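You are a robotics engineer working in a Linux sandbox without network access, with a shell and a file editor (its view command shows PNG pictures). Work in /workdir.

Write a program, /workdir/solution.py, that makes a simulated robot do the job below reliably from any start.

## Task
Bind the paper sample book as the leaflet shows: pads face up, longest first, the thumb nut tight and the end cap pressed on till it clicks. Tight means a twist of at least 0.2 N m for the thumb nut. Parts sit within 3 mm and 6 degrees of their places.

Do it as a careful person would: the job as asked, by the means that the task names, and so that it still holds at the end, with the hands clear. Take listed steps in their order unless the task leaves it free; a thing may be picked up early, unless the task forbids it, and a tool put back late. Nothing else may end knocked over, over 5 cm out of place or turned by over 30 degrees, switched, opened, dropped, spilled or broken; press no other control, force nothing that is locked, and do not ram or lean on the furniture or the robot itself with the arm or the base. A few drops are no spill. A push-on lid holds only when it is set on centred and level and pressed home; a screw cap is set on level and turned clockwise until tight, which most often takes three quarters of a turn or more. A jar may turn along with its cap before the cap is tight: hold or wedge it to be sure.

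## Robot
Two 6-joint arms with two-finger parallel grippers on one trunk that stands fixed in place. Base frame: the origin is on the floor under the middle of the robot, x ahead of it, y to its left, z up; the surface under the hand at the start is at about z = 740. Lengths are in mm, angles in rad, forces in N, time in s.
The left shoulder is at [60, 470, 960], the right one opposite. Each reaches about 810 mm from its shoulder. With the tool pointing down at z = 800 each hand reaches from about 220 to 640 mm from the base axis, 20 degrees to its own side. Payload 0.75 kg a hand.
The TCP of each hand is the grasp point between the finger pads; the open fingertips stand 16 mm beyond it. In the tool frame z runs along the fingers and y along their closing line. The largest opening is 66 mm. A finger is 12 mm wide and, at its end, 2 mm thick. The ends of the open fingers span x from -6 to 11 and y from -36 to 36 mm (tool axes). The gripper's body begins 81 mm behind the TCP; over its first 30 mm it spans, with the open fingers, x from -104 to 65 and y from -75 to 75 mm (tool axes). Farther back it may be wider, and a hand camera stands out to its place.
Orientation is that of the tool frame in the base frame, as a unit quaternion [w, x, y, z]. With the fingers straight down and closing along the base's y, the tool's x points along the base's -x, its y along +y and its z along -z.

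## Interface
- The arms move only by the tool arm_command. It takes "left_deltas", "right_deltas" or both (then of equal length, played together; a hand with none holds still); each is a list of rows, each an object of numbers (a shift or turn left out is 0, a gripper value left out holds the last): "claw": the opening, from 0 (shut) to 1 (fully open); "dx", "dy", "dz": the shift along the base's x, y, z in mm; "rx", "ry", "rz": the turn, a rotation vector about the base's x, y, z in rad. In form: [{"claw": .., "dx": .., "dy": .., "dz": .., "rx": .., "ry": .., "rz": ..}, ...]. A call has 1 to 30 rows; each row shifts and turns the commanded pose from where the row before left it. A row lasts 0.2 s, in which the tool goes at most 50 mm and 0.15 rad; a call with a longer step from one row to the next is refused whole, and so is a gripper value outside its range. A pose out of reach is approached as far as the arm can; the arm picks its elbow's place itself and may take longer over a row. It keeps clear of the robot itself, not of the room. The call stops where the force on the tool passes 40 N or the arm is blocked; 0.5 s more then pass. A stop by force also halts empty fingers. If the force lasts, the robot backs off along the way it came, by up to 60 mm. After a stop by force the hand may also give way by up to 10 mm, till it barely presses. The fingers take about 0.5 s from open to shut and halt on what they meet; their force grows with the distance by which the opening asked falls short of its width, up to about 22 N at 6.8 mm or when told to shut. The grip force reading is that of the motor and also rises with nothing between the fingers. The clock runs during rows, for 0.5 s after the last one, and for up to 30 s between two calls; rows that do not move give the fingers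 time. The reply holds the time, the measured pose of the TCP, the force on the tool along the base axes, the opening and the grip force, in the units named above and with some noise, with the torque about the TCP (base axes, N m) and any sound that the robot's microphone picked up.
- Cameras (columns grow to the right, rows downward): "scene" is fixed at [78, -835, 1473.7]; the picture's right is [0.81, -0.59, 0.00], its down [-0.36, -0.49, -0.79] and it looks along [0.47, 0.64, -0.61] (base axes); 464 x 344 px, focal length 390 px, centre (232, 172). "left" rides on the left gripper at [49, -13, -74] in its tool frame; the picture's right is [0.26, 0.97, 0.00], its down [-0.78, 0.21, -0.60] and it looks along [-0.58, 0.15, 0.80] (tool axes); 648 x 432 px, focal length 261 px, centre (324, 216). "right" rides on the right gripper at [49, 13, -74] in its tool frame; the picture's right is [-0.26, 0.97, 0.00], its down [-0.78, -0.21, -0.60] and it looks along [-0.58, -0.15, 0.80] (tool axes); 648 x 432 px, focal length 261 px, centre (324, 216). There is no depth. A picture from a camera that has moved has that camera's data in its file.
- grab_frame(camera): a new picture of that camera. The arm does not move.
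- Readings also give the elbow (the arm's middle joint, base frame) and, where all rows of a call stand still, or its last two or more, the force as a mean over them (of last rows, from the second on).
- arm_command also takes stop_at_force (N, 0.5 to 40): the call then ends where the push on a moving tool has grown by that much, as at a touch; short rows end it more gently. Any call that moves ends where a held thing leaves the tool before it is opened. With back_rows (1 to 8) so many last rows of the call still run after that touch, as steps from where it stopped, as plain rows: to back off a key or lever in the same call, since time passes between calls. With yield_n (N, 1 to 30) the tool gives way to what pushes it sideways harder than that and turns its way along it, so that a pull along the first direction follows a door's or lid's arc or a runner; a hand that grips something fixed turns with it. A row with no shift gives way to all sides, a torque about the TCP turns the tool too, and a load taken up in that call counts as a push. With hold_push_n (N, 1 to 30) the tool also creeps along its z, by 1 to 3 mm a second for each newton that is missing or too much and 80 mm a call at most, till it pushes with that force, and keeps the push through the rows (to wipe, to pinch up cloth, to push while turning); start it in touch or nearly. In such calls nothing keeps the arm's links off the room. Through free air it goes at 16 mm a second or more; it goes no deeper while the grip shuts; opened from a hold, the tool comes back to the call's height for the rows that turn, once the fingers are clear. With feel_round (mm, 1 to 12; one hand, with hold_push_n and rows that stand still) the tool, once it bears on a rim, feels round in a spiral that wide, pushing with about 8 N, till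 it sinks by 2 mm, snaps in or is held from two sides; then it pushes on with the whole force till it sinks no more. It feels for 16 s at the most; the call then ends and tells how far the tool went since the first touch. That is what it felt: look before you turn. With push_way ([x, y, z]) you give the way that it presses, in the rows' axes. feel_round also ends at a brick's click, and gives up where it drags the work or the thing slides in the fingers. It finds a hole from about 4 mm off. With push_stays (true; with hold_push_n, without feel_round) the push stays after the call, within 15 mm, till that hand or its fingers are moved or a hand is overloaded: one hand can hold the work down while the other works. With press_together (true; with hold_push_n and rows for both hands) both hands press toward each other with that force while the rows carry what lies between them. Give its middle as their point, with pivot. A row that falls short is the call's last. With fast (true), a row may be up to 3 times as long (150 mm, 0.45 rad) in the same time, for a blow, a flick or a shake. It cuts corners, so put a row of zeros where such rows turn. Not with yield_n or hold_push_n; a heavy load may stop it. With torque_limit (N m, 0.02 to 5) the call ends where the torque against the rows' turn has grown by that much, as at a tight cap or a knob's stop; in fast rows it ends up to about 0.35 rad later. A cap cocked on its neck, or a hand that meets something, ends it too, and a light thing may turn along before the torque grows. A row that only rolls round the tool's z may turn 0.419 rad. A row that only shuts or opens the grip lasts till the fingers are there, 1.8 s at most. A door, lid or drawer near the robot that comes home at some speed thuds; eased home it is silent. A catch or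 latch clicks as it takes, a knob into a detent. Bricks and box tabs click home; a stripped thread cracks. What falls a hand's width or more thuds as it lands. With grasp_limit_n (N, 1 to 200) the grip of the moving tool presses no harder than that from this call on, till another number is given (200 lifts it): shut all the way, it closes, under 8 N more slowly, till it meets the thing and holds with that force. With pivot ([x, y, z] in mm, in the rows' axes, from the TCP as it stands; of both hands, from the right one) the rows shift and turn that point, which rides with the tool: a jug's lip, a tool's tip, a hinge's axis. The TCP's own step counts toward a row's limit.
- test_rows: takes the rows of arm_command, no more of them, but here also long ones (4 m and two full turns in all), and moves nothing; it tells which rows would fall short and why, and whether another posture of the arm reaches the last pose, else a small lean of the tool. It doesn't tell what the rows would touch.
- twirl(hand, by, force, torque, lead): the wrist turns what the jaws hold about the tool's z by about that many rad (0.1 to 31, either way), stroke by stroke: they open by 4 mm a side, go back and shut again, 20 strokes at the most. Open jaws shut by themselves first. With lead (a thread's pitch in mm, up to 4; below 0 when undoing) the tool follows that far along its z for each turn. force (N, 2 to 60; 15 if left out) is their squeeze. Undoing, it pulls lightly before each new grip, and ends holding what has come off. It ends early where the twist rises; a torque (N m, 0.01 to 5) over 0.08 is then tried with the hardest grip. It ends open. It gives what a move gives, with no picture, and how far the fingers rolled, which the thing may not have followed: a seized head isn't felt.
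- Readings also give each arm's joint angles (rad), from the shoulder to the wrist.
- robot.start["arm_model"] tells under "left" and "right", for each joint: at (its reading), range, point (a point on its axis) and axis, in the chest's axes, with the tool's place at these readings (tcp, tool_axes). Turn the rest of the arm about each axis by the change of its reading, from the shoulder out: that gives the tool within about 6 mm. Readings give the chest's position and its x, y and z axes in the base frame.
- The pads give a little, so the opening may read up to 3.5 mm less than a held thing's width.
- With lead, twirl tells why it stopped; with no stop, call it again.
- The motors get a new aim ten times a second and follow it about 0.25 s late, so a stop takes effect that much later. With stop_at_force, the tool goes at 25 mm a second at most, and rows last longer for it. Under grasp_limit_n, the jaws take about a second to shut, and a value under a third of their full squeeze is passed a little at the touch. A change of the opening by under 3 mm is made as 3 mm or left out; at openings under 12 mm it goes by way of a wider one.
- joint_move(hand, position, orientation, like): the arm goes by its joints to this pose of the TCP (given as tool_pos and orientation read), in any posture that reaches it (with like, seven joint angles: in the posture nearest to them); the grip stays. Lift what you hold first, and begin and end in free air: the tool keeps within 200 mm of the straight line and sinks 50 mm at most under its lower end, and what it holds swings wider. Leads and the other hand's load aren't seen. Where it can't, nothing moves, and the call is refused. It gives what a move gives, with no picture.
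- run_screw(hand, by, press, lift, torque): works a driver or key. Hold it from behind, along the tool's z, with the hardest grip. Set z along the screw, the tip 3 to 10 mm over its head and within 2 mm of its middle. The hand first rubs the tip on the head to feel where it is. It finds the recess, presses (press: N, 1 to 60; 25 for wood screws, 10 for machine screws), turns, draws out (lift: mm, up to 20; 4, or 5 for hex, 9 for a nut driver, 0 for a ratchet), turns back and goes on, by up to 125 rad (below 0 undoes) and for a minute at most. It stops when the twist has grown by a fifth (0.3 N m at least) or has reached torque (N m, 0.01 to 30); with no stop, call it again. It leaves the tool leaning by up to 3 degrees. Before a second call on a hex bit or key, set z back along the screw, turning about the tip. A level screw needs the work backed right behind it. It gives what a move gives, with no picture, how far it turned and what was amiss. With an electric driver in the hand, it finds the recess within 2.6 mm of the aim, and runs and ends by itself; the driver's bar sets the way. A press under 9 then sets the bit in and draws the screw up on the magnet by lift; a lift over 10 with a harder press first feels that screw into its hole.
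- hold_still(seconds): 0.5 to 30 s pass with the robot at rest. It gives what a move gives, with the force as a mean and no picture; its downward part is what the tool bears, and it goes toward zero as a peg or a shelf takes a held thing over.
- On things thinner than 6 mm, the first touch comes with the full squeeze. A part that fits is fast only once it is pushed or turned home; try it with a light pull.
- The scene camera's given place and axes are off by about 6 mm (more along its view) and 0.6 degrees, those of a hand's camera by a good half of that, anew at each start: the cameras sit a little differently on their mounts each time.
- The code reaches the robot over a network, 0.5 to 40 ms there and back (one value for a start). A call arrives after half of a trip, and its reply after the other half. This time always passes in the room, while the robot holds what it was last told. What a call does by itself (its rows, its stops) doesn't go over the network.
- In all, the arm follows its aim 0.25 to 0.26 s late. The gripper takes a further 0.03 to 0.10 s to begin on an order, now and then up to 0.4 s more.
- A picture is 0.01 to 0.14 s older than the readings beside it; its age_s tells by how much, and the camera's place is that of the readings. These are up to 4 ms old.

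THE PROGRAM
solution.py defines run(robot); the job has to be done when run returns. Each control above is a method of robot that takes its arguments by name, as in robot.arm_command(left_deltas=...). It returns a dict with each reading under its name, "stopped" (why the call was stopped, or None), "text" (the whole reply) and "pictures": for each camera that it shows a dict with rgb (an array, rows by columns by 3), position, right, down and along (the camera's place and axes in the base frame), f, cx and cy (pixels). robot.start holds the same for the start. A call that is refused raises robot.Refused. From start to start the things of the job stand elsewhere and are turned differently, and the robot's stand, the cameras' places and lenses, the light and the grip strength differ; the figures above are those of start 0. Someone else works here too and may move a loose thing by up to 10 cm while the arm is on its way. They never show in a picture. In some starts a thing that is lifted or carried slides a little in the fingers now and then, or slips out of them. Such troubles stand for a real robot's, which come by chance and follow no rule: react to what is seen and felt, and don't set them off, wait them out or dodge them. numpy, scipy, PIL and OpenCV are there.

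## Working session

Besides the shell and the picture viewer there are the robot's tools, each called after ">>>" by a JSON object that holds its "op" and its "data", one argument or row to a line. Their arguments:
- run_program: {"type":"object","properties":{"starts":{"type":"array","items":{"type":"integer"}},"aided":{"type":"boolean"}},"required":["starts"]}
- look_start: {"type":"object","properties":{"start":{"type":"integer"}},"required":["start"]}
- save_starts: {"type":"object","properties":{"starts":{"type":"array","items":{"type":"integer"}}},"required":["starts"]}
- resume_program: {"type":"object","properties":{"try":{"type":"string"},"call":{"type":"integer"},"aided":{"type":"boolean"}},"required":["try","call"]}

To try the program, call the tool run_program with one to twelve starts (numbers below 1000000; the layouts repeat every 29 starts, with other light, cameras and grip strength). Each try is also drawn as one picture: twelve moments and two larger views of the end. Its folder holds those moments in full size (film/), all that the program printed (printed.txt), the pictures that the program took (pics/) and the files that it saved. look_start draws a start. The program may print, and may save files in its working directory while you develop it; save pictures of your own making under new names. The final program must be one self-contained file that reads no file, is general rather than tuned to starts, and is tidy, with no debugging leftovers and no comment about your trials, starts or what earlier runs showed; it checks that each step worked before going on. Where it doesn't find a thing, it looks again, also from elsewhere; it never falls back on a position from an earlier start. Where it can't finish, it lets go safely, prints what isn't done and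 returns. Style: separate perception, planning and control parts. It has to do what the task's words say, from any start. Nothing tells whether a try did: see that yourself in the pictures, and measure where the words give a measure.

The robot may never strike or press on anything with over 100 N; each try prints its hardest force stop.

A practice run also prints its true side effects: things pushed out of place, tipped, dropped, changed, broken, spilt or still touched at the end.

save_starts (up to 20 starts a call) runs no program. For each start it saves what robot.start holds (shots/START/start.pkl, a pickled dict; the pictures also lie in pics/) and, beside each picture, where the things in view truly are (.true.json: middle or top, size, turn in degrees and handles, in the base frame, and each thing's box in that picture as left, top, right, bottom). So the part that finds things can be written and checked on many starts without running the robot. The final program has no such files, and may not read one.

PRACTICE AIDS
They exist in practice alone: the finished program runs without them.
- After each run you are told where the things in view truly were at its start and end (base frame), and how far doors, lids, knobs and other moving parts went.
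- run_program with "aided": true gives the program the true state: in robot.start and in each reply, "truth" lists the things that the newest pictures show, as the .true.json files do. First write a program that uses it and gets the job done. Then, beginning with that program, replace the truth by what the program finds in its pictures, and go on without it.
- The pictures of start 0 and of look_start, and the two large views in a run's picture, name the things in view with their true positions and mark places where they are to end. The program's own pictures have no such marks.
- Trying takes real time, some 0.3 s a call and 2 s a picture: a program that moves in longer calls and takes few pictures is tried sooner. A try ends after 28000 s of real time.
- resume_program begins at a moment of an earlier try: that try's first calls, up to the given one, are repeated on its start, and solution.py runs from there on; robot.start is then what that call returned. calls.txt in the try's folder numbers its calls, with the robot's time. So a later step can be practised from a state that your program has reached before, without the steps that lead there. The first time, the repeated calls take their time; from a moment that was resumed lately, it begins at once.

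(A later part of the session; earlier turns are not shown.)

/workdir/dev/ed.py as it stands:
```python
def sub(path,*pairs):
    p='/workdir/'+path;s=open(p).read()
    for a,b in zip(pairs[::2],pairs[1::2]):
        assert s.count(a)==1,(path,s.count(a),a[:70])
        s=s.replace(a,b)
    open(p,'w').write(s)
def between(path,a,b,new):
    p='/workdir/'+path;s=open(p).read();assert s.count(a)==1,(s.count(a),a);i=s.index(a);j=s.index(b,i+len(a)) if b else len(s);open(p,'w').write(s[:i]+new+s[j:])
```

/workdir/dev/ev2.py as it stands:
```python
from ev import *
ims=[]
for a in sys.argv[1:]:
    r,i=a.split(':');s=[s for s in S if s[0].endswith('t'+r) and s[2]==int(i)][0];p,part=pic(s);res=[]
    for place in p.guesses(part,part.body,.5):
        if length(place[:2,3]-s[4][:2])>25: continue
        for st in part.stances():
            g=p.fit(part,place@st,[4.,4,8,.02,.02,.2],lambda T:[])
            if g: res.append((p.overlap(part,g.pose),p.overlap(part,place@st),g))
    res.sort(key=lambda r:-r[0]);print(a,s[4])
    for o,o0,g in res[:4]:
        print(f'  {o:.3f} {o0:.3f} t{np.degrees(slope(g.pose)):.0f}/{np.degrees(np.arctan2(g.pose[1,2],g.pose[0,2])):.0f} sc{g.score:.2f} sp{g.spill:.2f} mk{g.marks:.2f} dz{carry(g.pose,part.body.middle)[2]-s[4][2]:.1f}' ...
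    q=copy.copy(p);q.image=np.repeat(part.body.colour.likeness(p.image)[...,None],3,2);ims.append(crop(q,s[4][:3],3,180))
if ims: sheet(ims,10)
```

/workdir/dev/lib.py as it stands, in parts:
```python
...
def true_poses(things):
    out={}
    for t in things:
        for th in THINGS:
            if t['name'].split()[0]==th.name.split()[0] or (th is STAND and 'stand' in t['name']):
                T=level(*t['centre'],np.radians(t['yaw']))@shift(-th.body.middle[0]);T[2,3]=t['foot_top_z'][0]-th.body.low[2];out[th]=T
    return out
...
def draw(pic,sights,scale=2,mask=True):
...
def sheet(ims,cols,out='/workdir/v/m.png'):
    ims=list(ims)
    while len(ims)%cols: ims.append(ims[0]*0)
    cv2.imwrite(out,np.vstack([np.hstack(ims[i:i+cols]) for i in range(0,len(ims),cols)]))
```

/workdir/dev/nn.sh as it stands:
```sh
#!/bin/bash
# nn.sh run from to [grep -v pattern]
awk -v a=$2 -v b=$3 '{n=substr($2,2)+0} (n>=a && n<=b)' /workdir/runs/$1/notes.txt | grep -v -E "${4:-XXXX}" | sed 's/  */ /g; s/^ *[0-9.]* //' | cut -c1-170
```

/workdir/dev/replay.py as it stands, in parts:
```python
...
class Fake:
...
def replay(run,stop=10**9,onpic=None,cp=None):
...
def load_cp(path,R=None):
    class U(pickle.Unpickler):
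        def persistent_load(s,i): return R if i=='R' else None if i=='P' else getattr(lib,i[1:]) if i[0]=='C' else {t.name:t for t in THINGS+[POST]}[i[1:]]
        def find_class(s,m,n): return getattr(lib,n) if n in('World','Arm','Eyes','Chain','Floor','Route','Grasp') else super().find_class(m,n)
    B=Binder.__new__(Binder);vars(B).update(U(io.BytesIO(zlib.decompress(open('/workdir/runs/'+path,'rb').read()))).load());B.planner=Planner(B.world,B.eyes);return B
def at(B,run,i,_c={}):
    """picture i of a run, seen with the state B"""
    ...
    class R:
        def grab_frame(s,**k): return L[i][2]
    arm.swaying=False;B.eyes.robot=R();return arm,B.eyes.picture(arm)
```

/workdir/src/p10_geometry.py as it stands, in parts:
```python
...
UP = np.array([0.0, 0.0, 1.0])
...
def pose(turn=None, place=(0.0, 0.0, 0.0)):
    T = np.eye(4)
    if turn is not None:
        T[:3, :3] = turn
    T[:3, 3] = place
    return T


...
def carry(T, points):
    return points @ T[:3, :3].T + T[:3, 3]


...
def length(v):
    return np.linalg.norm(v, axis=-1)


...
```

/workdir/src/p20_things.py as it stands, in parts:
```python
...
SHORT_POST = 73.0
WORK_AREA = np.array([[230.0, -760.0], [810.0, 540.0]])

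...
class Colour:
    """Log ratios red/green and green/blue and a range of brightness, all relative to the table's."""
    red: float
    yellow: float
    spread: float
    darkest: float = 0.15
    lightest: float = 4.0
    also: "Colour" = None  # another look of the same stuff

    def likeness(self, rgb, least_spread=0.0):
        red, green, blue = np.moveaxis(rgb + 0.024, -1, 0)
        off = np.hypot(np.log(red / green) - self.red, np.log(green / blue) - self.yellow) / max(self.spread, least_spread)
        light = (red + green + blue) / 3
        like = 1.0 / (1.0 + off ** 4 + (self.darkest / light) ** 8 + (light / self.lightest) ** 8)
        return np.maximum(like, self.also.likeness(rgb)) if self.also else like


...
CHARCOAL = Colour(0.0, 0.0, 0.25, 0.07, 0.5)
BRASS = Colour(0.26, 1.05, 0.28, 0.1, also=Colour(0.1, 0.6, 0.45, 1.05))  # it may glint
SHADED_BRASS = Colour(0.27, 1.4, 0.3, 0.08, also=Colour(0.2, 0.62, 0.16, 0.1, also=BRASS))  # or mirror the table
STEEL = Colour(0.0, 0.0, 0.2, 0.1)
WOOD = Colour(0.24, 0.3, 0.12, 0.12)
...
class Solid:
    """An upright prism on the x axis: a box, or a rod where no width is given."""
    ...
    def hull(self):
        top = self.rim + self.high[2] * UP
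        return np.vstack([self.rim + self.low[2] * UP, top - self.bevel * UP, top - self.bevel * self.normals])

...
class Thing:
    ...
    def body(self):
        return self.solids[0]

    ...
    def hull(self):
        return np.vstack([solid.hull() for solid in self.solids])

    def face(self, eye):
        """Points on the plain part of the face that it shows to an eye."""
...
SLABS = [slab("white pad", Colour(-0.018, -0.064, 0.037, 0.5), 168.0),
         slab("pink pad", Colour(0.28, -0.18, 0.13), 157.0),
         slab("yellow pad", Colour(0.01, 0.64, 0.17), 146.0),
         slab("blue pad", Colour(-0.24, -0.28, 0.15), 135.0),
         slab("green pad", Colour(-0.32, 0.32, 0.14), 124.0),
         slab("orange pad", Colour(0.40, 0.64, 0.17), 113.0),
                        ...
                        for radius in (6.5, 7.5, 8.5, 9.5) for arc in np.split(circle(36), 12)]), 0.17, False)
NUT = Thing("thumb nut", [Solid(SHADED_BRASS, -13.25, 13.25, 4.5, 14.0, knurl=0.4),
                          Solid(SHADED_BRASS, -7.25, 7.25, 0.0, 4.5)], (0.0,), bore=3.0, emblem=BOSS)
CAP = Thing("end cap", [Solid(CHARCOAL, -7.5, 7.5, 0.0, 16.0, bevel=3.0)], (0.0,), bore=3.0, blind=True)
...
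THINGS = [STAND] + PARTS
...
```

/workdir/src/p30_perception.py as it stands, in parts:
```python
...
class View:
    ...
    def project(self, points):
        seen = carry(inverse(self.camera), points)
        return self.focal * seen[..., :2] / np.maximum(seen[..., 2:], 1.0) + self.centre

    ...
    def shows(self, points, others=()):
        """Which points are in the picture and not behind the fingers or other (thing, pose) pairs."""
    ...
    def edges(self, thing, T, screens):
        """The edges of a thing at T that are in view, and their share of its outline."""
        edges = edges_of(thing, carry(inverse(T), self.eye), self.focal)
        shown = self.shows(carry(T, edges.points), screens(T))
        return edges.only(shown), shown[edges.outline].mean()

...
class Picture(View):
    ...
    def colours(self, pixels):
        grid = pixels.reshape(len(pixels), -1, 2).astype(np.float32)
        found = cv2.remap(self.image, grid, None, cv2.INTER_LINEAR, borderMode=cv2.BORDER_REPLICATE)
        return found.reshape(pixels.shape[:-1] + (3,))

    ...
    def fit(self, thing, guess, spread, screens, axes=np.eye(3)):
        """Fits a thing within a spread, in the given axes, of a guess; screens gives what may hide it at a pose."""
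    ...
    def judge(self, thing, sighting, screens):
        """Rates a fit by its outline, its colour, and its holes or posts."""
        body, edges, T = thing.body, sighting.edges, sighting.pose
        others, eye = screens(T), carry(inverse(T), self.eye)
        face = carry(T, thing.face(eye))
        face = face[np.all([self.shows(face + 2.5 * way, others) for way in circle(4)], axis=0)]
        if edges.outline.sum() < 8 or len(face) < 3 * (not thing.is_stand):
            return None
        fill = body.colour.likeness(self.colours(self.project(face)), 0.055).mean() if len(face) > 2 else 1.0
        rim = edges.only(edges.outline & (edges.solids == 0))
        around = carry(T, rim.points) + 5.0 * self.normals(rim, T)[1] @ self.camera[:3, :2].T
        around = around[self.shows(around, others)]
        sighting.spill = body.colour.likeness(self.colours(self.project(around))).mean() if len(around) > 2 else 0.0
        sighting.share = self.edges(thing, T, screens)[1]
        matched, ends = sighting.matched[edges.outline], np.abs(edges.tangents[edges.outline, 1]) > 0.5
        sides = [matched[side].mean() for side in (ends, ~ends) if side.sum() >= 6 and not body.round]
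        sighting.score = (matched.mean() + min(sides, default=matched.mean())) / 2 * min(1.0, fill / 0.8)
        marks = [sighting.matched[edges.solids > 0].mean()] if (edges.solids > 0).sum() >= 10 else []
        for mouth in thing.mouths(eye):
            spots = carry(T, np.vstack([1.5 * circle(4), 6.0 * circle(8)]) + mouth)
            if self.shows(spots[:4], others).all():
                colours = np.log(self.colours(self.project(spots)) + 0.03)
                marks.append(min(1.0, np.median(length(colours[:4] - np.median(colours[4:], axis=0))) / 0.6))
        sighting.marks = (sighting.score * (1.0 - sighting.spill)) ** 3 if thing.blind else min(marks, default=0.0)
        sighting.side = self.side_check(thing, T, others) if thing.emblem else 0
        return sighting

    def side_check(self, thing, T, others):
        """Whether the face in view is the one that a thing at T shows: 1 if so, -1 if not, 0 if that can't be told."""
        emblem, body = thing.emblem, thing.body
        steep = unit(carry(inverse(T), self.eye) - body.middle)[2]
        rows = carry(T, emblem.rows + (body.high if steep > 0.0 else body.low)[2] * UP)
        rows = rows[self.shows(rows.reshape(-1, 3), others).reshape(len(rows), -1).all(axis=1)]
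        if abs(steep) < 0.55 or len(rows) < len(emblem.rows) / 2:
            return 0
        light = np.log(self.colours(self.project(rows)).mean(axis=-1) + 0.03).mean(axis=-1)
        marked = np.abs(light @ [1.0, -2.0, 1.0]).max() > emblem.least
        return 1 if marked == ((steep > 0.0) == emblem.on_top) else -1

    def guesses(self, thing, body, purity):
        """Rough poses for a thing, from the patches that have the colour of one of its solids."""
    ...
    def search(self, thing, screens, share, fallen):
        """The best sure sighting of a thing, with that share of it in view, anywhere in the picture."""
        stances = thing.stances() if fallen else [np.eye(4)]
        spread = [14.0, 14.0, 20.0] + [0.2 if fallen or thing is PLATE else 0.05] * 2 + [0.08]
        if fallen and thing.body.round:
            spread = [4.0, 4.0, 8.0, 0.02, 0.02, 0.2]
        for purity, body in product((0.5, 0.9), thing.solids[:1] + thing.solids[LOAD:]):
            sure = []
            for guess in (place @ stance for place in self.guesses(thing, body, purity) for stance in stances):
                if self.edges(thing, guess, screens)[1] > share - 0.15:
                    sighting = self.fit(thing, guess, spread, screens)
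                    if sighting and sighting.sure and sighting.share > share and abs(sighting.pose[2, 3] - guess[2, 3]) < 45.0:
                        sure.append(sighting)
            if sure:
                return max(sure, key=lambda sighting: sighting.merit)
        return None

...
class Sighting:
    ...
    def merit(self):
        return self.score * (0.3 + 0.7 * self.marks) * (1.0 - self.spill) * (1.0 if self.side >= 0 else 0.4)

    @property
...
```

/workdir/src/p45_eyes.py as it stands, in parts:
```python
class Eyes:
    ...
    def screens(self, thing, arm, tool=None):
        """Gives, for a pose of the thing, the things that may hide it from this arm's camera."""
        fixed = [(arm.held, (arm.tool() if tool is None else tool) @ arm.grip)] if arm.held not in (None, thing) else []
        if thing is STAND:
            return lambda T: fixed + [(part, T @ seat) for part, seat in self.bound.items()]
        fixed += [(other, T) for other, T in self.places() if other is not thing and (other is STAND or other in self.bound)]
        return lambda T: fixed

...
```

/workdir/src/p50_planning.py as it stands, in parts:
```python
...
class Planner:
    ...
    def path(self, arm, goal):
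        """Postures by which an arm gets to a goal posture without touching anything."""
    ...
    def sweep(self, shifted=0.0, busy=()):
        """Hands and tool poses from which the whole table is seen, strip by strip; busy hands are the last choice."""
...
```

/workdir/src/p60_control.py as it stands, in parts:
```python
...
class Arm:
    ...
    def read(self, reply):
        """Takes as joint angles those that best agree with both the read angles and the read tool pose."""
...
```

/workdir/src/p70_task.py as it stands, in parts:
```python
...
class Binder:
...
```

View /workdir/v/m.png

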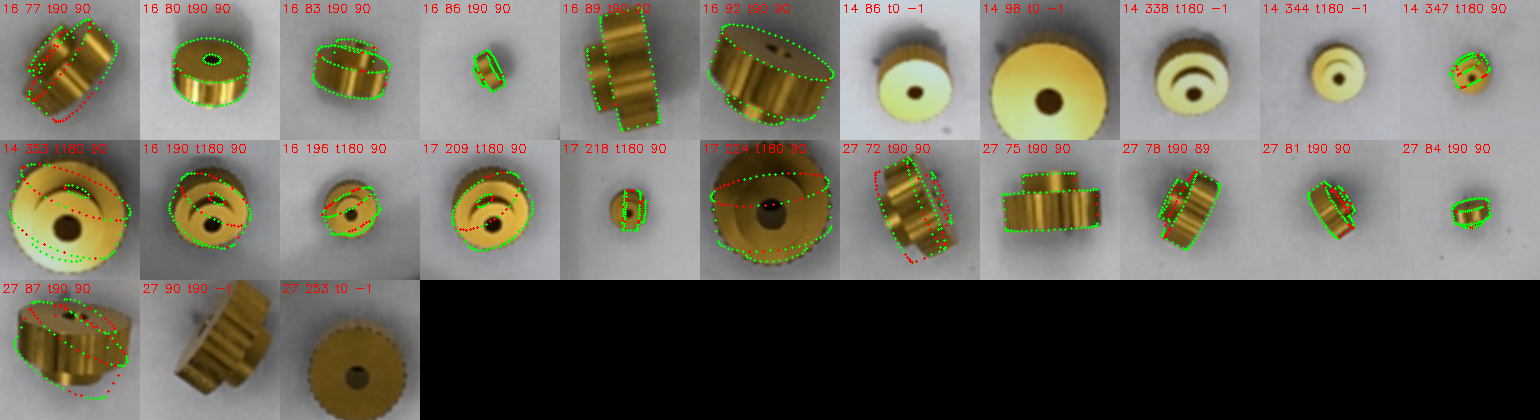

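```bash
cd /workdir/dev; python3 - <<'E'
from ed import *
sub('src/p30_perception.py','''    def side_check(self''','''    def overlap(self, thing, T):
        """How well a thing's silhouette agrees with the patch of its colour there."""
        shapes = [self.project(carry(T, solid.hull())) for solid in thing.solids]
        low, high = np.vstack(shapes).min(axis=0), np.vstack(shapes).max(axis=0)
        corner, step = low - 0.3 * (high - low).max(), 1.6 * (high - low).max() / 80
        drawn = np.zeros((80, 80), np.uint8)
        for shape in shapes:
            cv2.fillConvexPoly(drawn, cv2.convexHull(((shape - corner) / step).round().astype(np.int32)), 1)
        patch = thing.body.colour.likeness(self.colours(corner + step * np.indices(drawn.shape).T)) > 0.5
        return (drawn & patch).sum() / (drawn | patch).sum()

    def side_check(self''',
"key=lambda sighting: sighting.merit)","key=lambda s: s.merit * (self.overlap(thing, s.pose) ** POW if fallen else 1.0))")
E
for p in 1 3; do echo "POW=$p" > ../src/p11_tmp.py; python3 ev.py end | tail -1;  python3 ev.py thumb; done; python3 ev2.py 14:353 16:190 17:209 17:224 27:72 27:87
```

```text
 53 of 60 63.86258554458618

16 77 t90: 90/66(15) 90/59(20) 90/61(20) 90/60(40) 90/60(14) 90/60(12)
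14 80 t0: 0(14) 0(15) [none] 0(19) 0(40) 0(13) [none]
14 332 t180: 180(15) 180(15) [none] 180(20) [none] *90/-61(40) 180(13) *90/30(13)
16 77 t0: 0(15) 0(25)
16 184 t180: 180(15) 180(16) *90/10(19) 180(20) *90/3(27) 180(40) 180(13)
17 74 t0: 0(15) 0(14) 0(20) 0(27) 0(40) 0(12) 0(13)
17 203 t180: 180(15) 180(15) *90/65(19) 180(20) 180(28) *90/-61(39) 180(13) 180(13)
27 72 t90: 90/-82(16) 90/103(16) 89/103(21) 90/104(29) 90/104(40) 90/-101(14) [none]
27 253 t0: [none]
28 78 t0: 0(15) 0(15) 0(20) 0(20) 0(28) 0(40) 0(13) 0(13)
28 202 t0: 0(15) 0(15) 0(20) 0(20) 0(28) 0(40) 0(13) 0(13)
 57 of 69 21.99407124519348
 52 of 60 58.784334659576416

16 77 t90: 90/66(15) 90/59(20) 90/61(20) 90/60(40) 90/60(14) 90/60(12)
14 80 t0: 0(14) 0(15) [none] 0(19) 0(40) 0(13) [none]
14 332 t180: 180(15) 180(15) [none] 180(20) [none] *90/-61(40) 180(13) *90/30(13)
16 77 t0: 0(15) 0(25)
16 184 t180: 180(15) 180(16) *90/29(19) 180(20) *91/158(27) 180(40) 180(13)
17 74 t0: 0(15) 0(14) 0(20) 0(27) 0(40) 0(12) 0(13)
17 203 t180: 180(15) 180(15) *90/65(19) 180(20) 180(28) *90/-61(39) 180(13) 180(13)
27 72 t90: 90/-82(16) 90/103(16) 89/103(21) 90/104(29) 90/104(40) 90/-101(14) [none]
27 253 t0: [none]
28 78 t0: 0(15) 0(15) 0(20) 0(20) 0(28) 0(40) 0(13) 0(13)
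28 202 t0: 0(15) 0(15) 0(20) 0(20) 0(28) 0(40) 0(13) 0(13)
 57 of 69 25.32513976097107
14:353 [ 413. -568.  747.   48.  180.]
  0.751 0.631 t90/-156 sc0.70 sp0.07 mk0.42 dz1.3
  0.741 0.625 t90/-131 sc0.77 sp0.07 mk0.26 dz-0.4
  0.718 0.589 t0/-144 sc0.92 sp0.07 mk1.00 dz-2.4
  0.698 0.630 t90/180 sc0.69 sp0.16 mk0.41 dz1.8
16:190 [ 242. -116.  747. -168.  180.]
  0.848 0.690 t180/-15 sc1.00 sp0.06 mk0.33 dz-0.9
  0.840 0.801 t0/-146 sc1.00 sp0.05 mk1.00 dz-1.2
  0.824 0.755 t90/29 sc0.77 sp0.03 mk1.00 dz3.3
  0.814 0.759 t91/-125 sc0.72 sp0.05 mk0.57 dz3.1
17:209 [ 268. -145.  747.  -43.  180.]
  0.825 0.712 t180/55 sc1.00 sp0.13 mk0.37 dz-0.3
  0.818 0.791 t0/-151 sc0.98 sp0.16 mk1.00 dz0.2
  0.792 0.732 t90/65 sc0.92 sp0.11 mk1.00 dz2.7
  0.790 0.742 t90/30 sc0.89 sp0.10 mk1.00 dz2.3
17:224 [ 268. -145.  747.  -43.  180.]
  0.873 0.786 t0/-143 sc0.98 sp0.05 mk1.00 dz-4.4
  0.828 0.838 t180/66 sc0.90 sp0.06 mk0.48 dz-1.0
  0.771 0.752 t91/-125 sc0.56 sp0.05 mk0.62 dz1.4
  0.751 0.752 t90/-145 sc0.69 sp0.19 mk0.40 dz0.2
27:72 [ 328. -218.  752.   13.   90.]
  0.684 0.630 t91/101 sc0.57 sp0.09 mk0.13 dz2.9
  0.634 0.535 t90/95 sc0.62 sp0.09 mk0.00 dz3.5
  0.619 0.622 t90/-73 sc0.64 sp0.09 mk0.38 dz1.9
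  0.611 0.593 t90/-95 sc0.48 sp0.13 mk0.68 dz0.9
27:87 [ 328. -218.  752.   13.   90.]
  0.676 0.690 t90/105 sc0.54 sp0.12 mk0.14 dz3.9
  0.657 0.602 t90/128 sc0.74 sp0.14 mk0.25 dz0.6
  0.632 0.648 t90/-101 sc0.64 sp0.17 mk0.52 dz1.1
  0.628 0.625 t90/82 sc0.64 sp0.14 mk0.19 dz2.4
```

View /workdir/v/m.png

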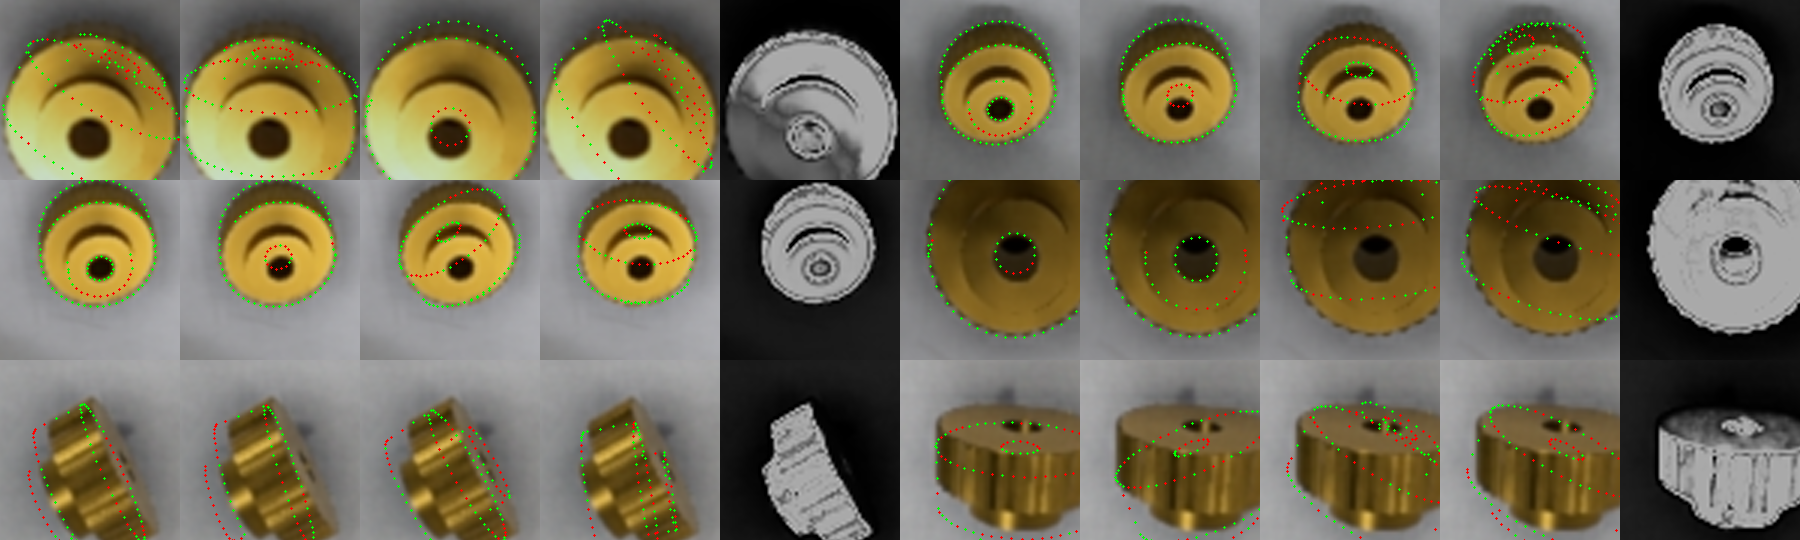

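```bash
cd /workdir/dev; rm ../src/p11_tmp.py; python3 - <<'E'
from ed import *
between('src/p30_perception.py','    def overlap(self','    def side_check(','')
sub('src/p30_perception.py',"key=lambda s: s.merit * (self.overlap(thing, s.pose) ** POW if fallen else 1.0))","key=lambda sighting: sighting.merit)",
"if (edges.solids > 0).sum() >= 10 else []","if thing.is_stand and (edges.solids > 0).sum() >= 10 else []",
'''        sighting.side = self.side_check(thing, T, others) if thing.emblem else 0
''','''        sighting.side = self.side_check(thing, T, others) if thing.emblem else 0
''',
'''        return self.score * (0.3 + 0.7 * self.marks) * (1.0 - self.spill) * (1.0 if self.side >= 0 else 0.4)
''','''        merit = self.score * (0.3 + 0.7 * self.marks) * (1.0 - self.spill) * (0.5 + 0.5 * self.matched.mean())
        return merit if self.side >= 0 else 0.4 * merit
''',
"min(marks, default=0.0)","min(marks, default=0.5 * body.round)",
"spread = [4.0, 4.0, 8.0, 0.02, 0.02, 0.2]","spread = [6.0, 6.0, 8.0, 0.02, 0.02, 0.2]")
E
python3 ev.py end;  python3 ev.py thumb 90
```

```text
14 177 t139: 139/79(15) 139/81(15) 139/79(20) 139/76(28) *90/-94(40) 139/79(13) 139/79(13)
16 110 t88: 90/-58(15) 90/-58(15) 90/-61(21) 90/-58(20) 90/-60(28) *0(40) 89/-58(13) 90/-59(13)
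17 120 t87: 90/-88(15) 90/-89(15) 89/-89(20) 90/-89(20) 90/-89(28) 90/-89(40) 90/-89(13) 90/-89(13)
17 344 t139: 139/-69(15) 140/102(15) 139/-71(20) *90/-90(20) 139/-66(28) 139/-76(40) 139/-70(13) 139/-74(13)
27 178 t88: 90/-115(15) 90/-115(16) 89/-116(21) 90/-115(21) 90/-116(29) 90/-114(41) 90/-115(13) 90/-115(14)
27 298 t90: 90/155(16) 90/155(16) 90/155(20) 90/155(21) 90/155(29) 90/155(41) 90/155(14) 90/155(13)
28 129 t88: 90/-62(15) 90/-62(15) 90/-66(20) 90/-62(21) *139/135(28) *0(40) 90/-62(13)
28 257 t139: *90/-166(15) 139/-157(15) 139/-160(21) 139/-162(29) 139/-159(13) 139/-161(13)
 54 of 60 66.00581955909729

16 77 t90: 90/-120(15) 90/61(20) 90/59(20) 90/-120(40) 90/60(14) 90/87(13)
14 80 t0: 0(14) 0(14) [none] 0(19) 0(40) 0(13) *180(13)
14 332 t180: 180(15) 180(15) [none] 180(20) [none] 180(40) 180(13) *90/47(13)
16 77 t0: 0(15) 0(25)
16 184 t180: 180(15) 180(16) 180(20) 180(20) 180(28) 180(40) 180(13)
17 74 t0: 0(15) 0(14) 0(20) 0(27) 0(40) 0(12) 0(13)
17 203 t180: 180(15) 180(15) 180(20) 180(20) 180(28) 180(40) 180(13) 180(13)
27 72 t90: 90/95(15) 90/103(16) 90/60(20) 90/-76(28) 90/104(40) 90/128(14) 90/106(13)
27 253 t0: [none]
28 78 t0: 0(15) 0(15) 0(20) 0(20) 0(28) 0(40) 0(13) 0(13)
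28 202 t0: 0(15) 0(15) 0(20) 0(20) 0(28) 0(40) 0(13) 0(13)
 63 of 69 19.828709840774536
```

```bash
cd /workdir/dev; python3 - <<'E'
from ed import *
sub('src/p20_things.py',
'''BRASS = Colour(0.26, 1.05, 0.28, 0.1, also=Colour(0.1, 0.6, 0.45, 1.05))  # it may glint
SHADED_BRASS = Colour(0.27, 1.4, 0.3, 0.08, also=Colour(0.2, 0.62, 0.16, 0.1, also=BRASS))  # or mirror the table
''','''BRASS = Colour(0.26, 1.05, 0.28, 0.1, also=(Colour(0.1, 0.6, 0.45, 1.05),))  # it may glint
TURNED_BRASS = Colour(0.27, 1.4, 0.3, 0.08, also=(BRASS, Colour(0.2, 0.6, 0.16, 0.1), Colour(0.0, 0.5, 0.25, 0.7)))
''','''    also: "Colour" = None  # another look of the same stuff''','''    also: tuple = ()  # other looks of the same stuff''',
"return np.maximum(like, self.also.likeness(rgb)) if self.also else like","return np.max([like] + [look.likeness(rgb) for look in self.also], axis=0)",
"NUT = Thing(\"thumb nut\", [Solid(SHADED_BRASS","NUT = Thing(\"thumb nut\", [Solid(TURNED_BRASS","Solid(SHADED_BRASS, -7.25","Solid(TURNED_BRASS, -7.25",
"[[230.0, -760.0]","[[212.0, -760.0]")
E
python3 ev.py thumb 90; cat t3.py; python3 t3.py 2>&1 | tail -40
```

```text
16 77 t90: 90/-120(15) 90/60(20) 90/61(20) 90/-120(40) 90/60(14) 90/60(12)
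14 80 t0: 0(14) 0(14) 0(20) 0(19) 0(40) 0(13) 0(13)
14 332 t180: 180(15) 180(15) 180(20) 180(20) 180(28) 180(40) 180(13) 180(13)
16 77 t0: 0(15) 0(25)
16 184 t180: 180(15) 180(16) 180(20) 180(20) 180(29) 180(40) 180(13)
17 74 t0: 0(15) 0(14) 0(20) 0(27) 0(40) 0(12) 0(13)
17 203 t180: 180(15) 180(15) 180(20) 180(20) 180(28) 180(40) 180(13) 180(13)
27 72 t90: 90/95(15) 90/-76(16) 90/-77(21) 90/-63(29) 90/104(41) 90/130(14) 90/-78(13)
27 253 t0: 0(15)
28 78 t0: 0(15) 0(15) 0(20) 0(20) 0(28) 0(40) 0(13) 0(13)
28 202 t0: 0(15) 0(15) 0(20) 0(20) 0(28) 0(40) 0(13) 0(13)
 69 of 69 22.996018409729004
from lib import *
import collections
ims=[];stat=collections.defaultdict(list);t0=time.time();N=0
for s in range(29):
    st=start(s);tr=truth_at(s)
    for h in('left','right'):
        sh=st['pictures'][h];pic=Picture(sh,camT(sh),np.percentile(sh['rgb'][:150],70,axis=(0,1)).astype(np.float32));pic.balance()
        f=pic.fit_fingers(qT(st,h),st[h+'_grip_width']);pic.mask_fingers(f.pose,st[h+'_grip_width']);S=[];N+=1;bad=False
        for th in THINGS:
            g=pic.search(th,lambda T:[],.8);S.append(g)
            vis=pic.shows(carry(tr[th],th.face(UP*100))).mean() if th in tr else -1
            if g:
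                if th in tr:
                    d=length(carry(g.pose,th.body.middle)[:2]-carry(tr[th],th.body.middle)[:2]);a=abs(wrap(heading(g.pose)-heading(tr[th])))
                    if th is PLATE: a=min(a,np.pi-a)
                    ok=d<70 and(th.body.round or a<.3)
                    if not ok: print('FALSE',s,h,th.name,int(d),round(a,2),np.array([g.share,g.score,g.marks]),g.pose[:3,3]);bad=True
                    stat[th.name].append('T' if ok else 'F')
                    if ok: stat[th.name+'_s'].append([g.score,g.marks])
                else: print('extra',s,h,th.name,g.pose[:3,3],np.array([g.share,g.score,g.marks]))
            elif vis>.95: stat[th.name].append('m');print('miss',s,h,th.name,int(length(tr[th][:3,3]-pic.eye)))
        if bad: ims.append(draw(pic,S,1))
for th in THINGS: print(th.name,collections.Counter(stat[th.name]),np.percentile(stat[th.name+'_s'],[10,50],axis=0).T.ravel() if stat[th.name+'_s'] else '')
print((time.time()-t0)/N)
if ims: sheet(ims[:6],2)
Traceback (most recent call last):
  File "/workdir/dev/t3.py", line 10, in <module>
    g=pic.search(th,lambda T:[],.8);S.append(g)
TypeError: Picture.search() missing 1 required positional argument: 'fallen'
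```

```bash
cd /workdir/dev; sed -i 's/lambda T:\[\],.8)/lambda T:[],.8,False)/' t3.py; python3 t3.py 2>&1 | tail -40; cat c2.py; cat h5.py
```

```text
miss 5 right clamp plate 771
miss 5 right thumb nut 484
miss 6 left yellow pad 534
miss 7 left white pad 487
miss 8 right pink pad 625
miss 9 right clamp plate 546
miss 10 left white pad 379
miss 10 left blue pad 423
miss 11 left end cap 501
miss 12 left white pad 456
miss 12 right clamp plate 690
miss 13 right white pad 582
miss 13 right cream pad 555
miss 14 left white pad 437
miss 17 left thumb nut 384
miss 17 right yellow pad 494
miss 18 right thumb nut 351
miss 21 right green pad 606
miss 21 right clamp plate 637
miss 22 right clamp plate 648
FALSE 22 right thumb nut 463 2.41 [1.   0.9  0.57] [ 679.41 -612.16  752.83]
miss 24 right thumb nut 534
miss 25 left white pad 367
miss 27 left white pad 500
miss 28 left white pad 480
stand Counter({'T': 14}) [0.95 0.99 0.73 0.78]
white pad Counter({'T': 24, 'm': 8}) [0.74 0.93 0.97 1.  ]
pink pad Counter({'T': 27, 'm': 1}) [0.63 0.91 0.68 1.  ]
yellow pad Counter({'T': 27, 'm': 2}) [0.93 0.96 1.   1.  ]
blue pad Counter({'T': 27, 'm': 2}) [0.68 0.84 0.73 1.  ]
green pad Counter({'T': 41, 'm': 1}) [0.84 0.96 1.   1.  ]
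orange pad Counter({'T': 28}) [0.85 0.95 0.91 1.  ]
purple pad Counter({'T': 8}) [0.84 0.93 0.86 1.  ]
cream pad Counter({'T': 12, 'm': 1}) [0.98 1.   1.   1.  ]
red pad Counter({'T': 14}) [0.8  0.9  0.68 1.  ]
cover board Counter({'T': 11}) [0.97 1.   0.5  0.63]
clamp plate Counter({'T': 11, 'm': 5}) [0.74 0.82 0.9  1.  ]
thumb nut Counter({'T': 26, 'm': 4, 'F': 1}) [1. 1. 1. 1.]
end cap Counter({'T': 28, 'm': 1}) [1.   1.   0.94 0.97]
1.460947402592363
from replay import *
import re,collections
st=collections.defaultdict(list)
for d in sorted(glob.glob('/workdir/runs/026*')):
    run=d.split('/')[-1];L=pickle.load(open(d+'/log.pkl','rb'));N=open(d+'/notes.txt').read()
    row=[]
    for th in PARTS:
        n=th.name.split()[0]
        m=re.search(r'#(\d+) +checkpoint '+n,N)
        if not m: continue
        ids=[int(i) for i in re.findall(r'#(\d+) +< observe . '+n,N) if int(i)>int(m.group(1))][:2]
        for i in ids:
            B=load_cp(f'{run}/cp_{n}.pkl');arm,p=at(B,run,i,{run:L})
            if th not in B.world.poses: continue
            g=B.eyes.expected(arm,p,th)
            if g and g.matched.mean()>.6:
                f=carry(g.pose,th.face(UP*100));f=f[p.shows(f)];c=p.colours(p.project(f))
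                v=np.median(np.c_[np.log((c[:,0]+.024)/(c[:,1]+.024)),np.log((c[:,1]+.024)/(c[:,2]+.024)),c.mean(1)],0);st[n].append(np.r_[v,th.body.colour.likeness(c).mean(),g.score])
                if n in('white','cream'): row.append(v[:2])
    print(run,np.array(row).ravel().round(3).tolist(),flush=True)
for n,v in st.items(): print(n,np.percentile(v,[0,50,100],axis=0).T.ravel())
from replay import *
ims=[]
for run,i,hold in [('025_start0',719,0),('025_start0',738,0),('025_start0',745,1),('025_start0',748,1),('025_start6',795,1),('025_start6',799,1)]:
    B=load_cp(f'{run}/cp_thumb.pkl');B.world.floors={**dict.fromkeys(PARTS,TABLE),STAND:754.}
    arm,p=at(B,run,i)
    if hold:
        arm.held=NUT;arm.grip=inverse(B.planner.grasps[NUT][4].tool);t=arm.tool();g=p.fit(NUT,t@arm.grip,[2.5,.8,2.5,.015,.02,.015],lambda T:[],t[:3,:3])
    else: g=p.search(NUT,lambda T:[],.3)
    print(run,i,g and np.array([g.share,g.score,g.matched[g.edges.outline].mean(),g.spill,g.marks]))
    u=p.project(carry(g.pose,NUT.body.middle)).round().astype(int);im=draw(p,[g],3,False);ims.append(im[max(0,3*u[1]-180):,3*u[0]-200:][:360,:400])
    f=p.colours(p.project(carry(g.pose,NUT.face(UP*100))));print(f.mean(0),BRASS.likeness(f).mean())
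sheet(ims,3)
```

View /workdir/v/m.png

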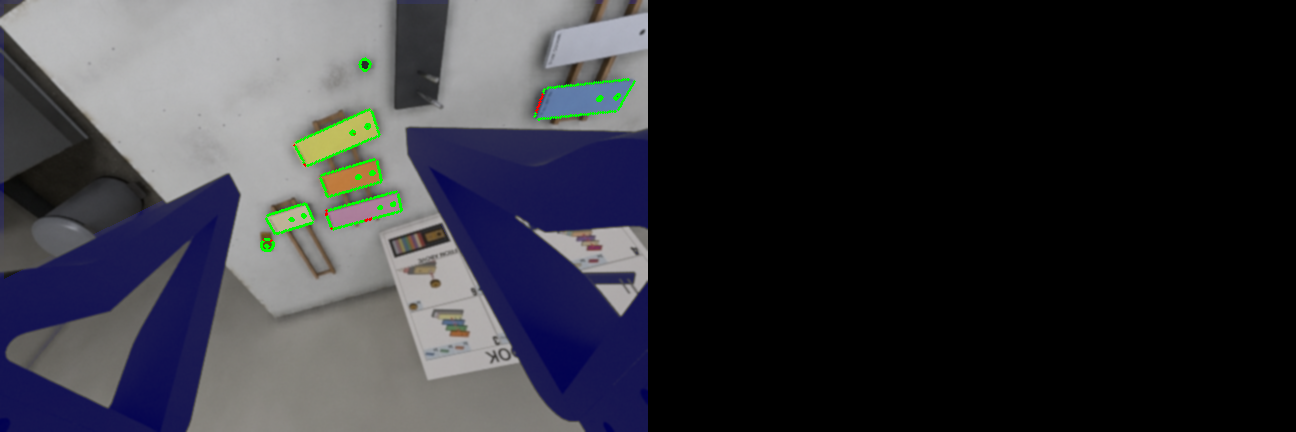

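```bash
cd /workdir/dev; cat > sw.py <<'E'
"""replay the first sweep of runs with the current sources; report misses and false finds"""
from replay import *
import re
from multiprocessing import Pool
def one(run):
    R=Fake(run,int(re.search(r'#(\d+) +checkpoint',open(f'/workdir/runs/{run}/notes.txt').read()).group(1)));B=Binder(R);tr={}
    for e in R.L[:R.stop+1][::-1]:
        if isinstance(e[2],dict): tr.update(true_poses(e[2].get('truth',[])))
    out=[];f=B.world.observe
    def g(hand,th,s):
        if th in tr and length((carry(s.pose,th.body.middle)-carry(tr[th],th.body.middle))[:2])>60: out.append(f'FALSE {th.name} #{R.i}')
        f(hand,th,s)
    B.world.observe=g
    try: B.sweep(THINGS,whole=True)
    except Done: out.append('cut')
    return run,out,[t.name for t in THINGS if t not in B.world.poses],round(max([length((carry(T,t.body.middle)-carry(tr[t],t.body.middle))[:2]) for t,T in B.world.poses.items() if t in tr]+[0]),1)
if __name__=='__main__':
    cv2.setNumThreads(0)
    for r in Pool(2).imap(one,[r for r in sorted(os.listdir('/workdir/runs')) if r[:3] in sys.argv[1:]]): print(*r)
E
time python3 sw.py 025 026 027
```

```text
025_start0 [] [] 7.2
025_start12 [] [] 14.5
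025_start18 [] [] 7.4
025_start27 [] [] 7.0
025_start3 [] [] 15.0
025_start6 [] [] 8.8
026_start10 [] [] 6.4
026_start13 [] [] 9.7
026_start14 [] [] 5.3
026_start15 [] [] 11.0
026_start16 [] [] 4.8
026_start19 [] [] 10.6
026_start20 [] [] 7.5
026_start21 [] [] 4.1
026_start22 [] [] 9.9
026_start27 [] [] 7.3
026_start3 [] [] 13.9
026_start8 [] [] 11.4
027_start14 [] [] 5.1
027_start16 [] [] 3.6
027_start17 [] [] 7.8
027_start27 [] ['white pad'] 8.0
027_start28 [] [] 22.7
027_start6 [] ['stand'] 10.3
real	2m55.557s
user	5m26.667s
sys	0m13.234s
```

```bash
cd /workdir/dev; ./nn.sh 027_start6 0 60 | grep -E 'stand|sweep|checkp'; ./nn.sh 027_start27 0 60 | grep -E 'white|sweep|checkp'; cat > sw2.py <<'E'
from replay import *
run,name=sys.argv[1:3];th=[t for t in THINGS if t.name.startswith(name)][0];ims=[]
R=Fake(run);tr={}
for e in R.L[:48][::-1]:
    if isinstance(e[2],dict): tr.update(true_poses(e[2].get('truth',[])))
def on(i,B,arm,p):
    if p.shows(carry(tr[th],th.body.rim)).mean()>.6:
        best=None
        for g in p.guesses(th,th.body,.5):
            s=p.fit(th,g,[14.,14,20,.05,.05,.08],B.eyes.screens(th,arm))
            if s and length(s.pose[:2,3]-tr[th][:2,3])<40 and (not best or s.score>best.score): best=s
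        s2=p.fit(th,tr[th],[14.,14,20,.05,.05,.08],B.eyes.screens(th,arm))
        f=lambda s:s and np.array([s.share,s.score,s.spill,s.marks,s.matched.mean()])
        print(i,f(best),f(s2));ims.append(draw(p,[best or s2],1,False))
replay(run,48,on);sheet(ims[:4],2)
E
python3 sw2.py 027_start27 white; cp ../v/m.png ../v/m2.png; python3 sw2.py 027_start6 stand
```

```text
#0 > sweep [stand white pink yellow blue]
#47 > sweep [stand] 0.00
#0 > sweep [stand white pink yellow blue]
#47 checkpoint 48
10 [0.64 0.95 0.07 1.   0.96] [0.64 0.98 0.07 1.   0.97]
13 None [1.   0.87 0.02 1.   0.98]
23 [0.74 0.96 0.29 0.03 0.87] [0.7  1.   0.28 1.   1.  ]
26 [0.7  0.67 0.13 1.   0.77] [0.7  0.67 0.13 1.   0.77]
10 [0.8  0.98 0.05 0.83 0.9 ] [0.81 0.79 0.02 0.18 0.48]
23 [0.54 0.74 0.02 0.   0.77] [0.59 0.97 0.03 0.33 0.74]
26 [0.78 0.97 0.03 0.85 0.91] [0.78 0.97 0.03 0.88 0.92]
```

View /workdir/v/m.png

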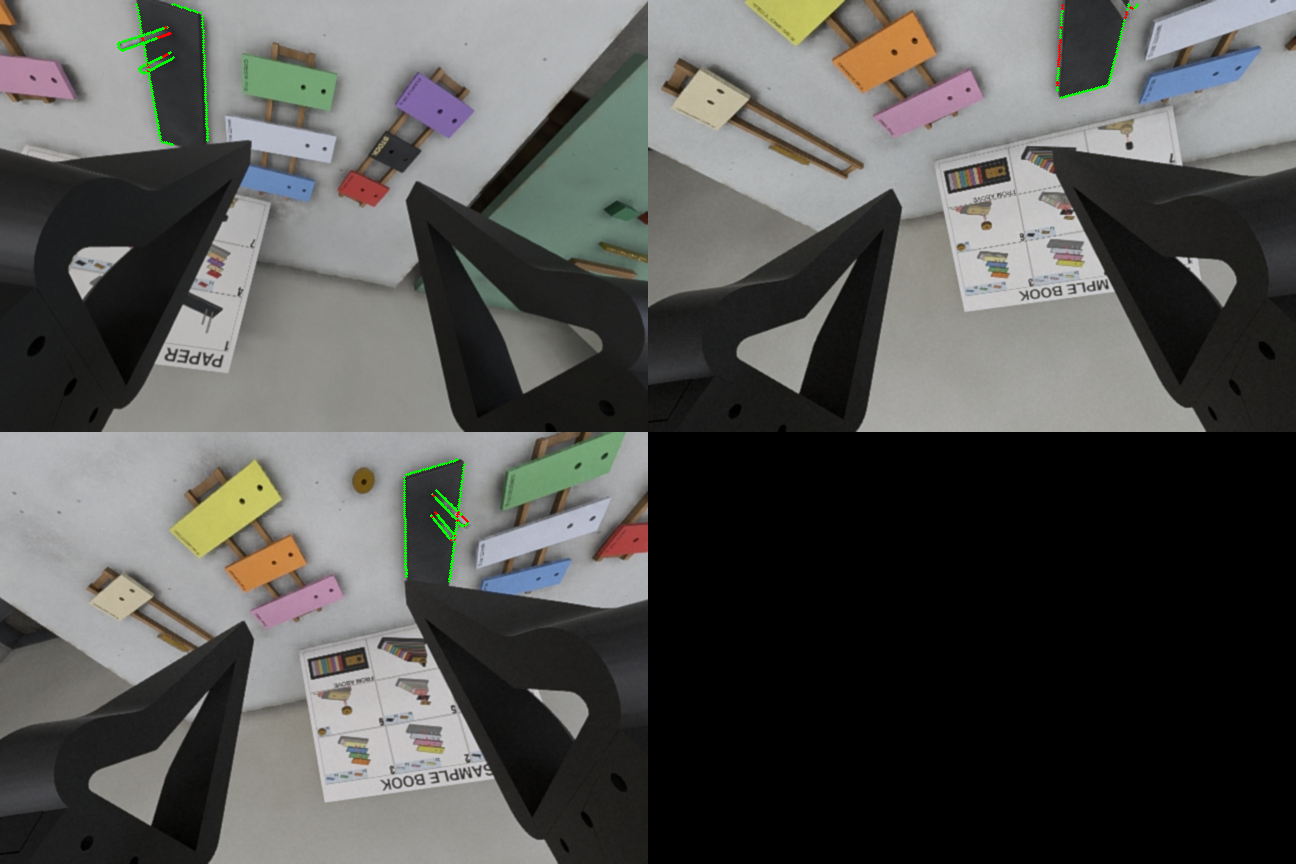

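View /workdir/v/m2.png

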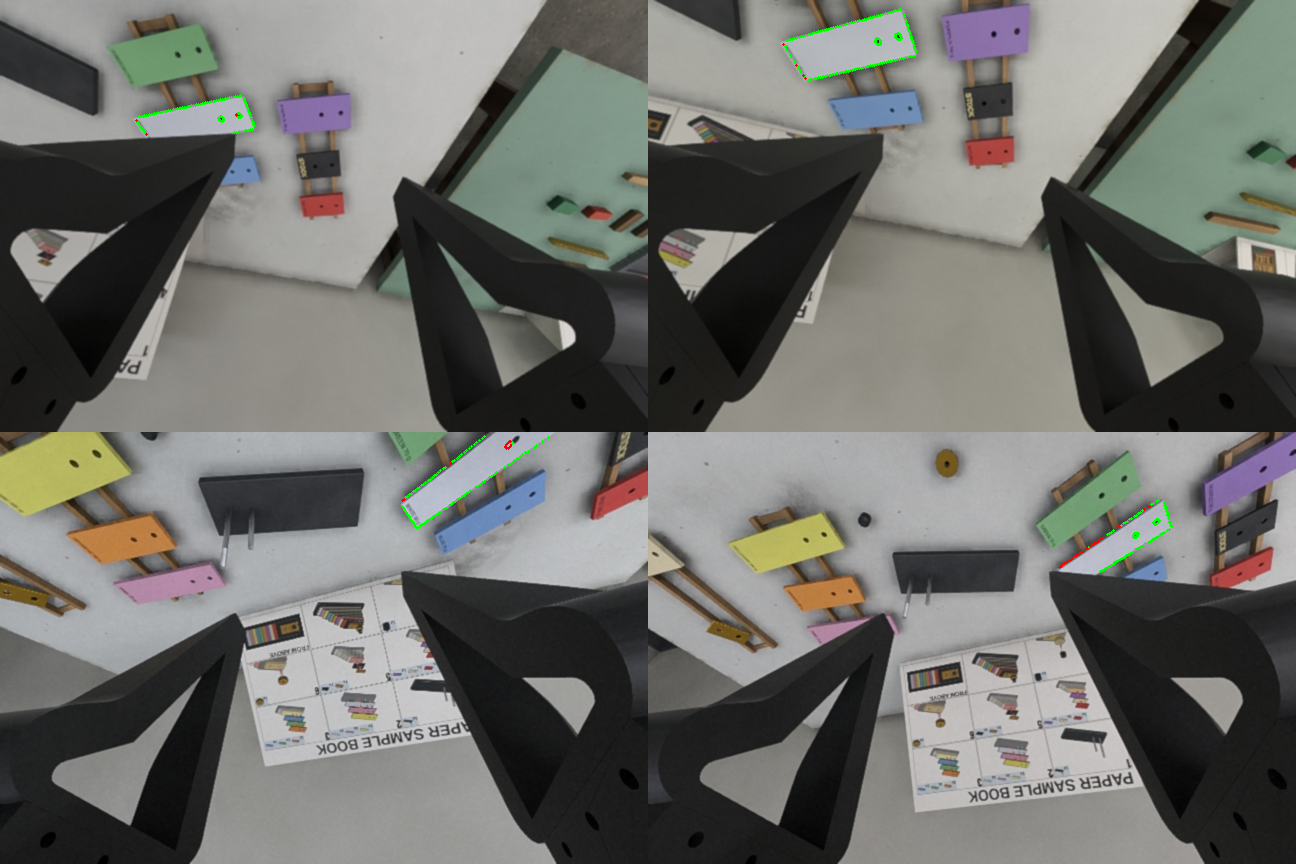

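```bash
cd /workdir/dev; cat > wp.py <<'E'
"""white pad in all sweep pictures: colour, and whether search finds it"""
from replay import *
from multiprocessing import Pool
th=SLABS[int(sys.argv[1])]
def one(run):
    R=Fake(run);tr={};out=[];ims=[]
    for e in R.L[:48][::-1]:
        if isinstance(e[2],dict): tr.update(true_poses(e[2].get('truth',[])))
    if th not in tr: return run,[],[]
    B=load_cp(run+'/'+sorted((f for f in os.listdir('/workdir/runs/'+run) if f.startswith('cp_')),key=lambda f:os.path.getmtime(f'/workdir/runs/{run}/{f}'))[0])
    for i in range(48):
        if R.L[i][0]!='grab_frame': continue
        arm,p=at(B,run,i,{run:R.L})
        if p.shows(carry(tr[th],th.body.rim)).mean()>.85:
            s=p.fit(th,tr[th],[14.,14,20,.05,.05,.08],lambda T:[])
            if not s: continue
            f=carry(s.pose,th.face(UP*100));c=p.colours(p.project(f[p.shows(f)]))+.024;v=np.median(np.c_[np.log(c[:,0]/c[:,1]),np.log(c[:,1]/c[:,2]),c.mean(1)],0)
            g=p.search(th,lambda T:[],.8,False);out.append(f"{'+' if g else 'MISS'}{(v*100).round().astype(int).tolist()}")
            if not g:
                q=copy.copy(p);q.image=np.repeat(th.body.colour.likeness(cv2.blur(p.image,(3,3)))[...,None],3,2);ims+=[draw(p,[s],1,False)[:260],draw(q,[],1,False)[:260]]
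    return run,out,ims
if __name__=='__main__':
    cv2.setNumThreads(0);ims=[]
    for r,o,i in Pool(2).imap(one,[r for r in sorted(os.listdir('/workdir/runs')) if r[:3] in sys.argv[2:]]): print(r,*o);ims+=i
    if ims: sheet(ims[:10],2)
E
python3 wp.py 0 024 025 026 027
```

```text
024_start17
025_start0 +[-2, -6, 111] +[-2, -6, 97]
025_start12 +[-2, -6, 110] +[-2, -6, 107] +[-2, -7, 107]
025_start18 +[-1, -6, 119] +[-2, -6, 120] +[-2, -6, 115] +[-1, -6, 114]
025_start27 +[-2, -3, 110] +[-1, -6, 114]
025_start3 +[-1, -4, 105] +[-2, -6, 103]
025_start6 +[-2, -6, 112] +[-3, -7, 113] +[-2, -5, 118] +[-2, -7, 114]
026_start10 +[-1, -6, 110] +[-1, -7, 111]
026_start13 +[-1, -5, 112] +[-1, -3, 107] +[-2, -8, 126]
026_start14 +[-2, -6, 111] +[-2, -7, 96]
026_start15 +[-2, -3, 112] +[-2, -9, 120]
026_start16 +[-2, -6, 116] +[-1, -5, 118] MISS[-3, -7, 113] MISS[-2, -7, 114] +[-2, -6, 117]
026_start19 +[-2, -6, 118] +[-2, -6, 118] +[-2, -6, 117] MISS[-3, -9, 106]
026_start20 +[-2, -6, 110] +[-1, -6, 107]
026_start21 +[-1, -6, 114] +[-2, -5, 118] +[-2, -5, 118] MISS[-2, -9, 116]
026_start22 +[-2, -6, 109] +[-2, -7, 106]
026_start27 +[-1, -3, 111]
026_start3 +[-2, -6, 112] +[-2, -6, 113] +[-2, -6, 105]
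026_start8 +[-2, -6, 110] MISS[-2, -7, 112]
027_start14 +[-2, -6, 111] +[-2, -8, 95]
027_start16 +[-2, -6, 116] +[-2, -5, 118] +[-2, -7, 112] MISS[-2, -7, 114] +[-2, -6, 118]
027_start17 +[-2, -4, 108] +[-2, -6, 106]
027_start27 MISS[-1, -3, 111]
027_start28 +[-1, -2, 111] +[-1, -6, 107]
027_start6 +[-2, -6, 112] +[-2, -7, 114] +[-2, -4, 118] +[-2, -7, 114]
```

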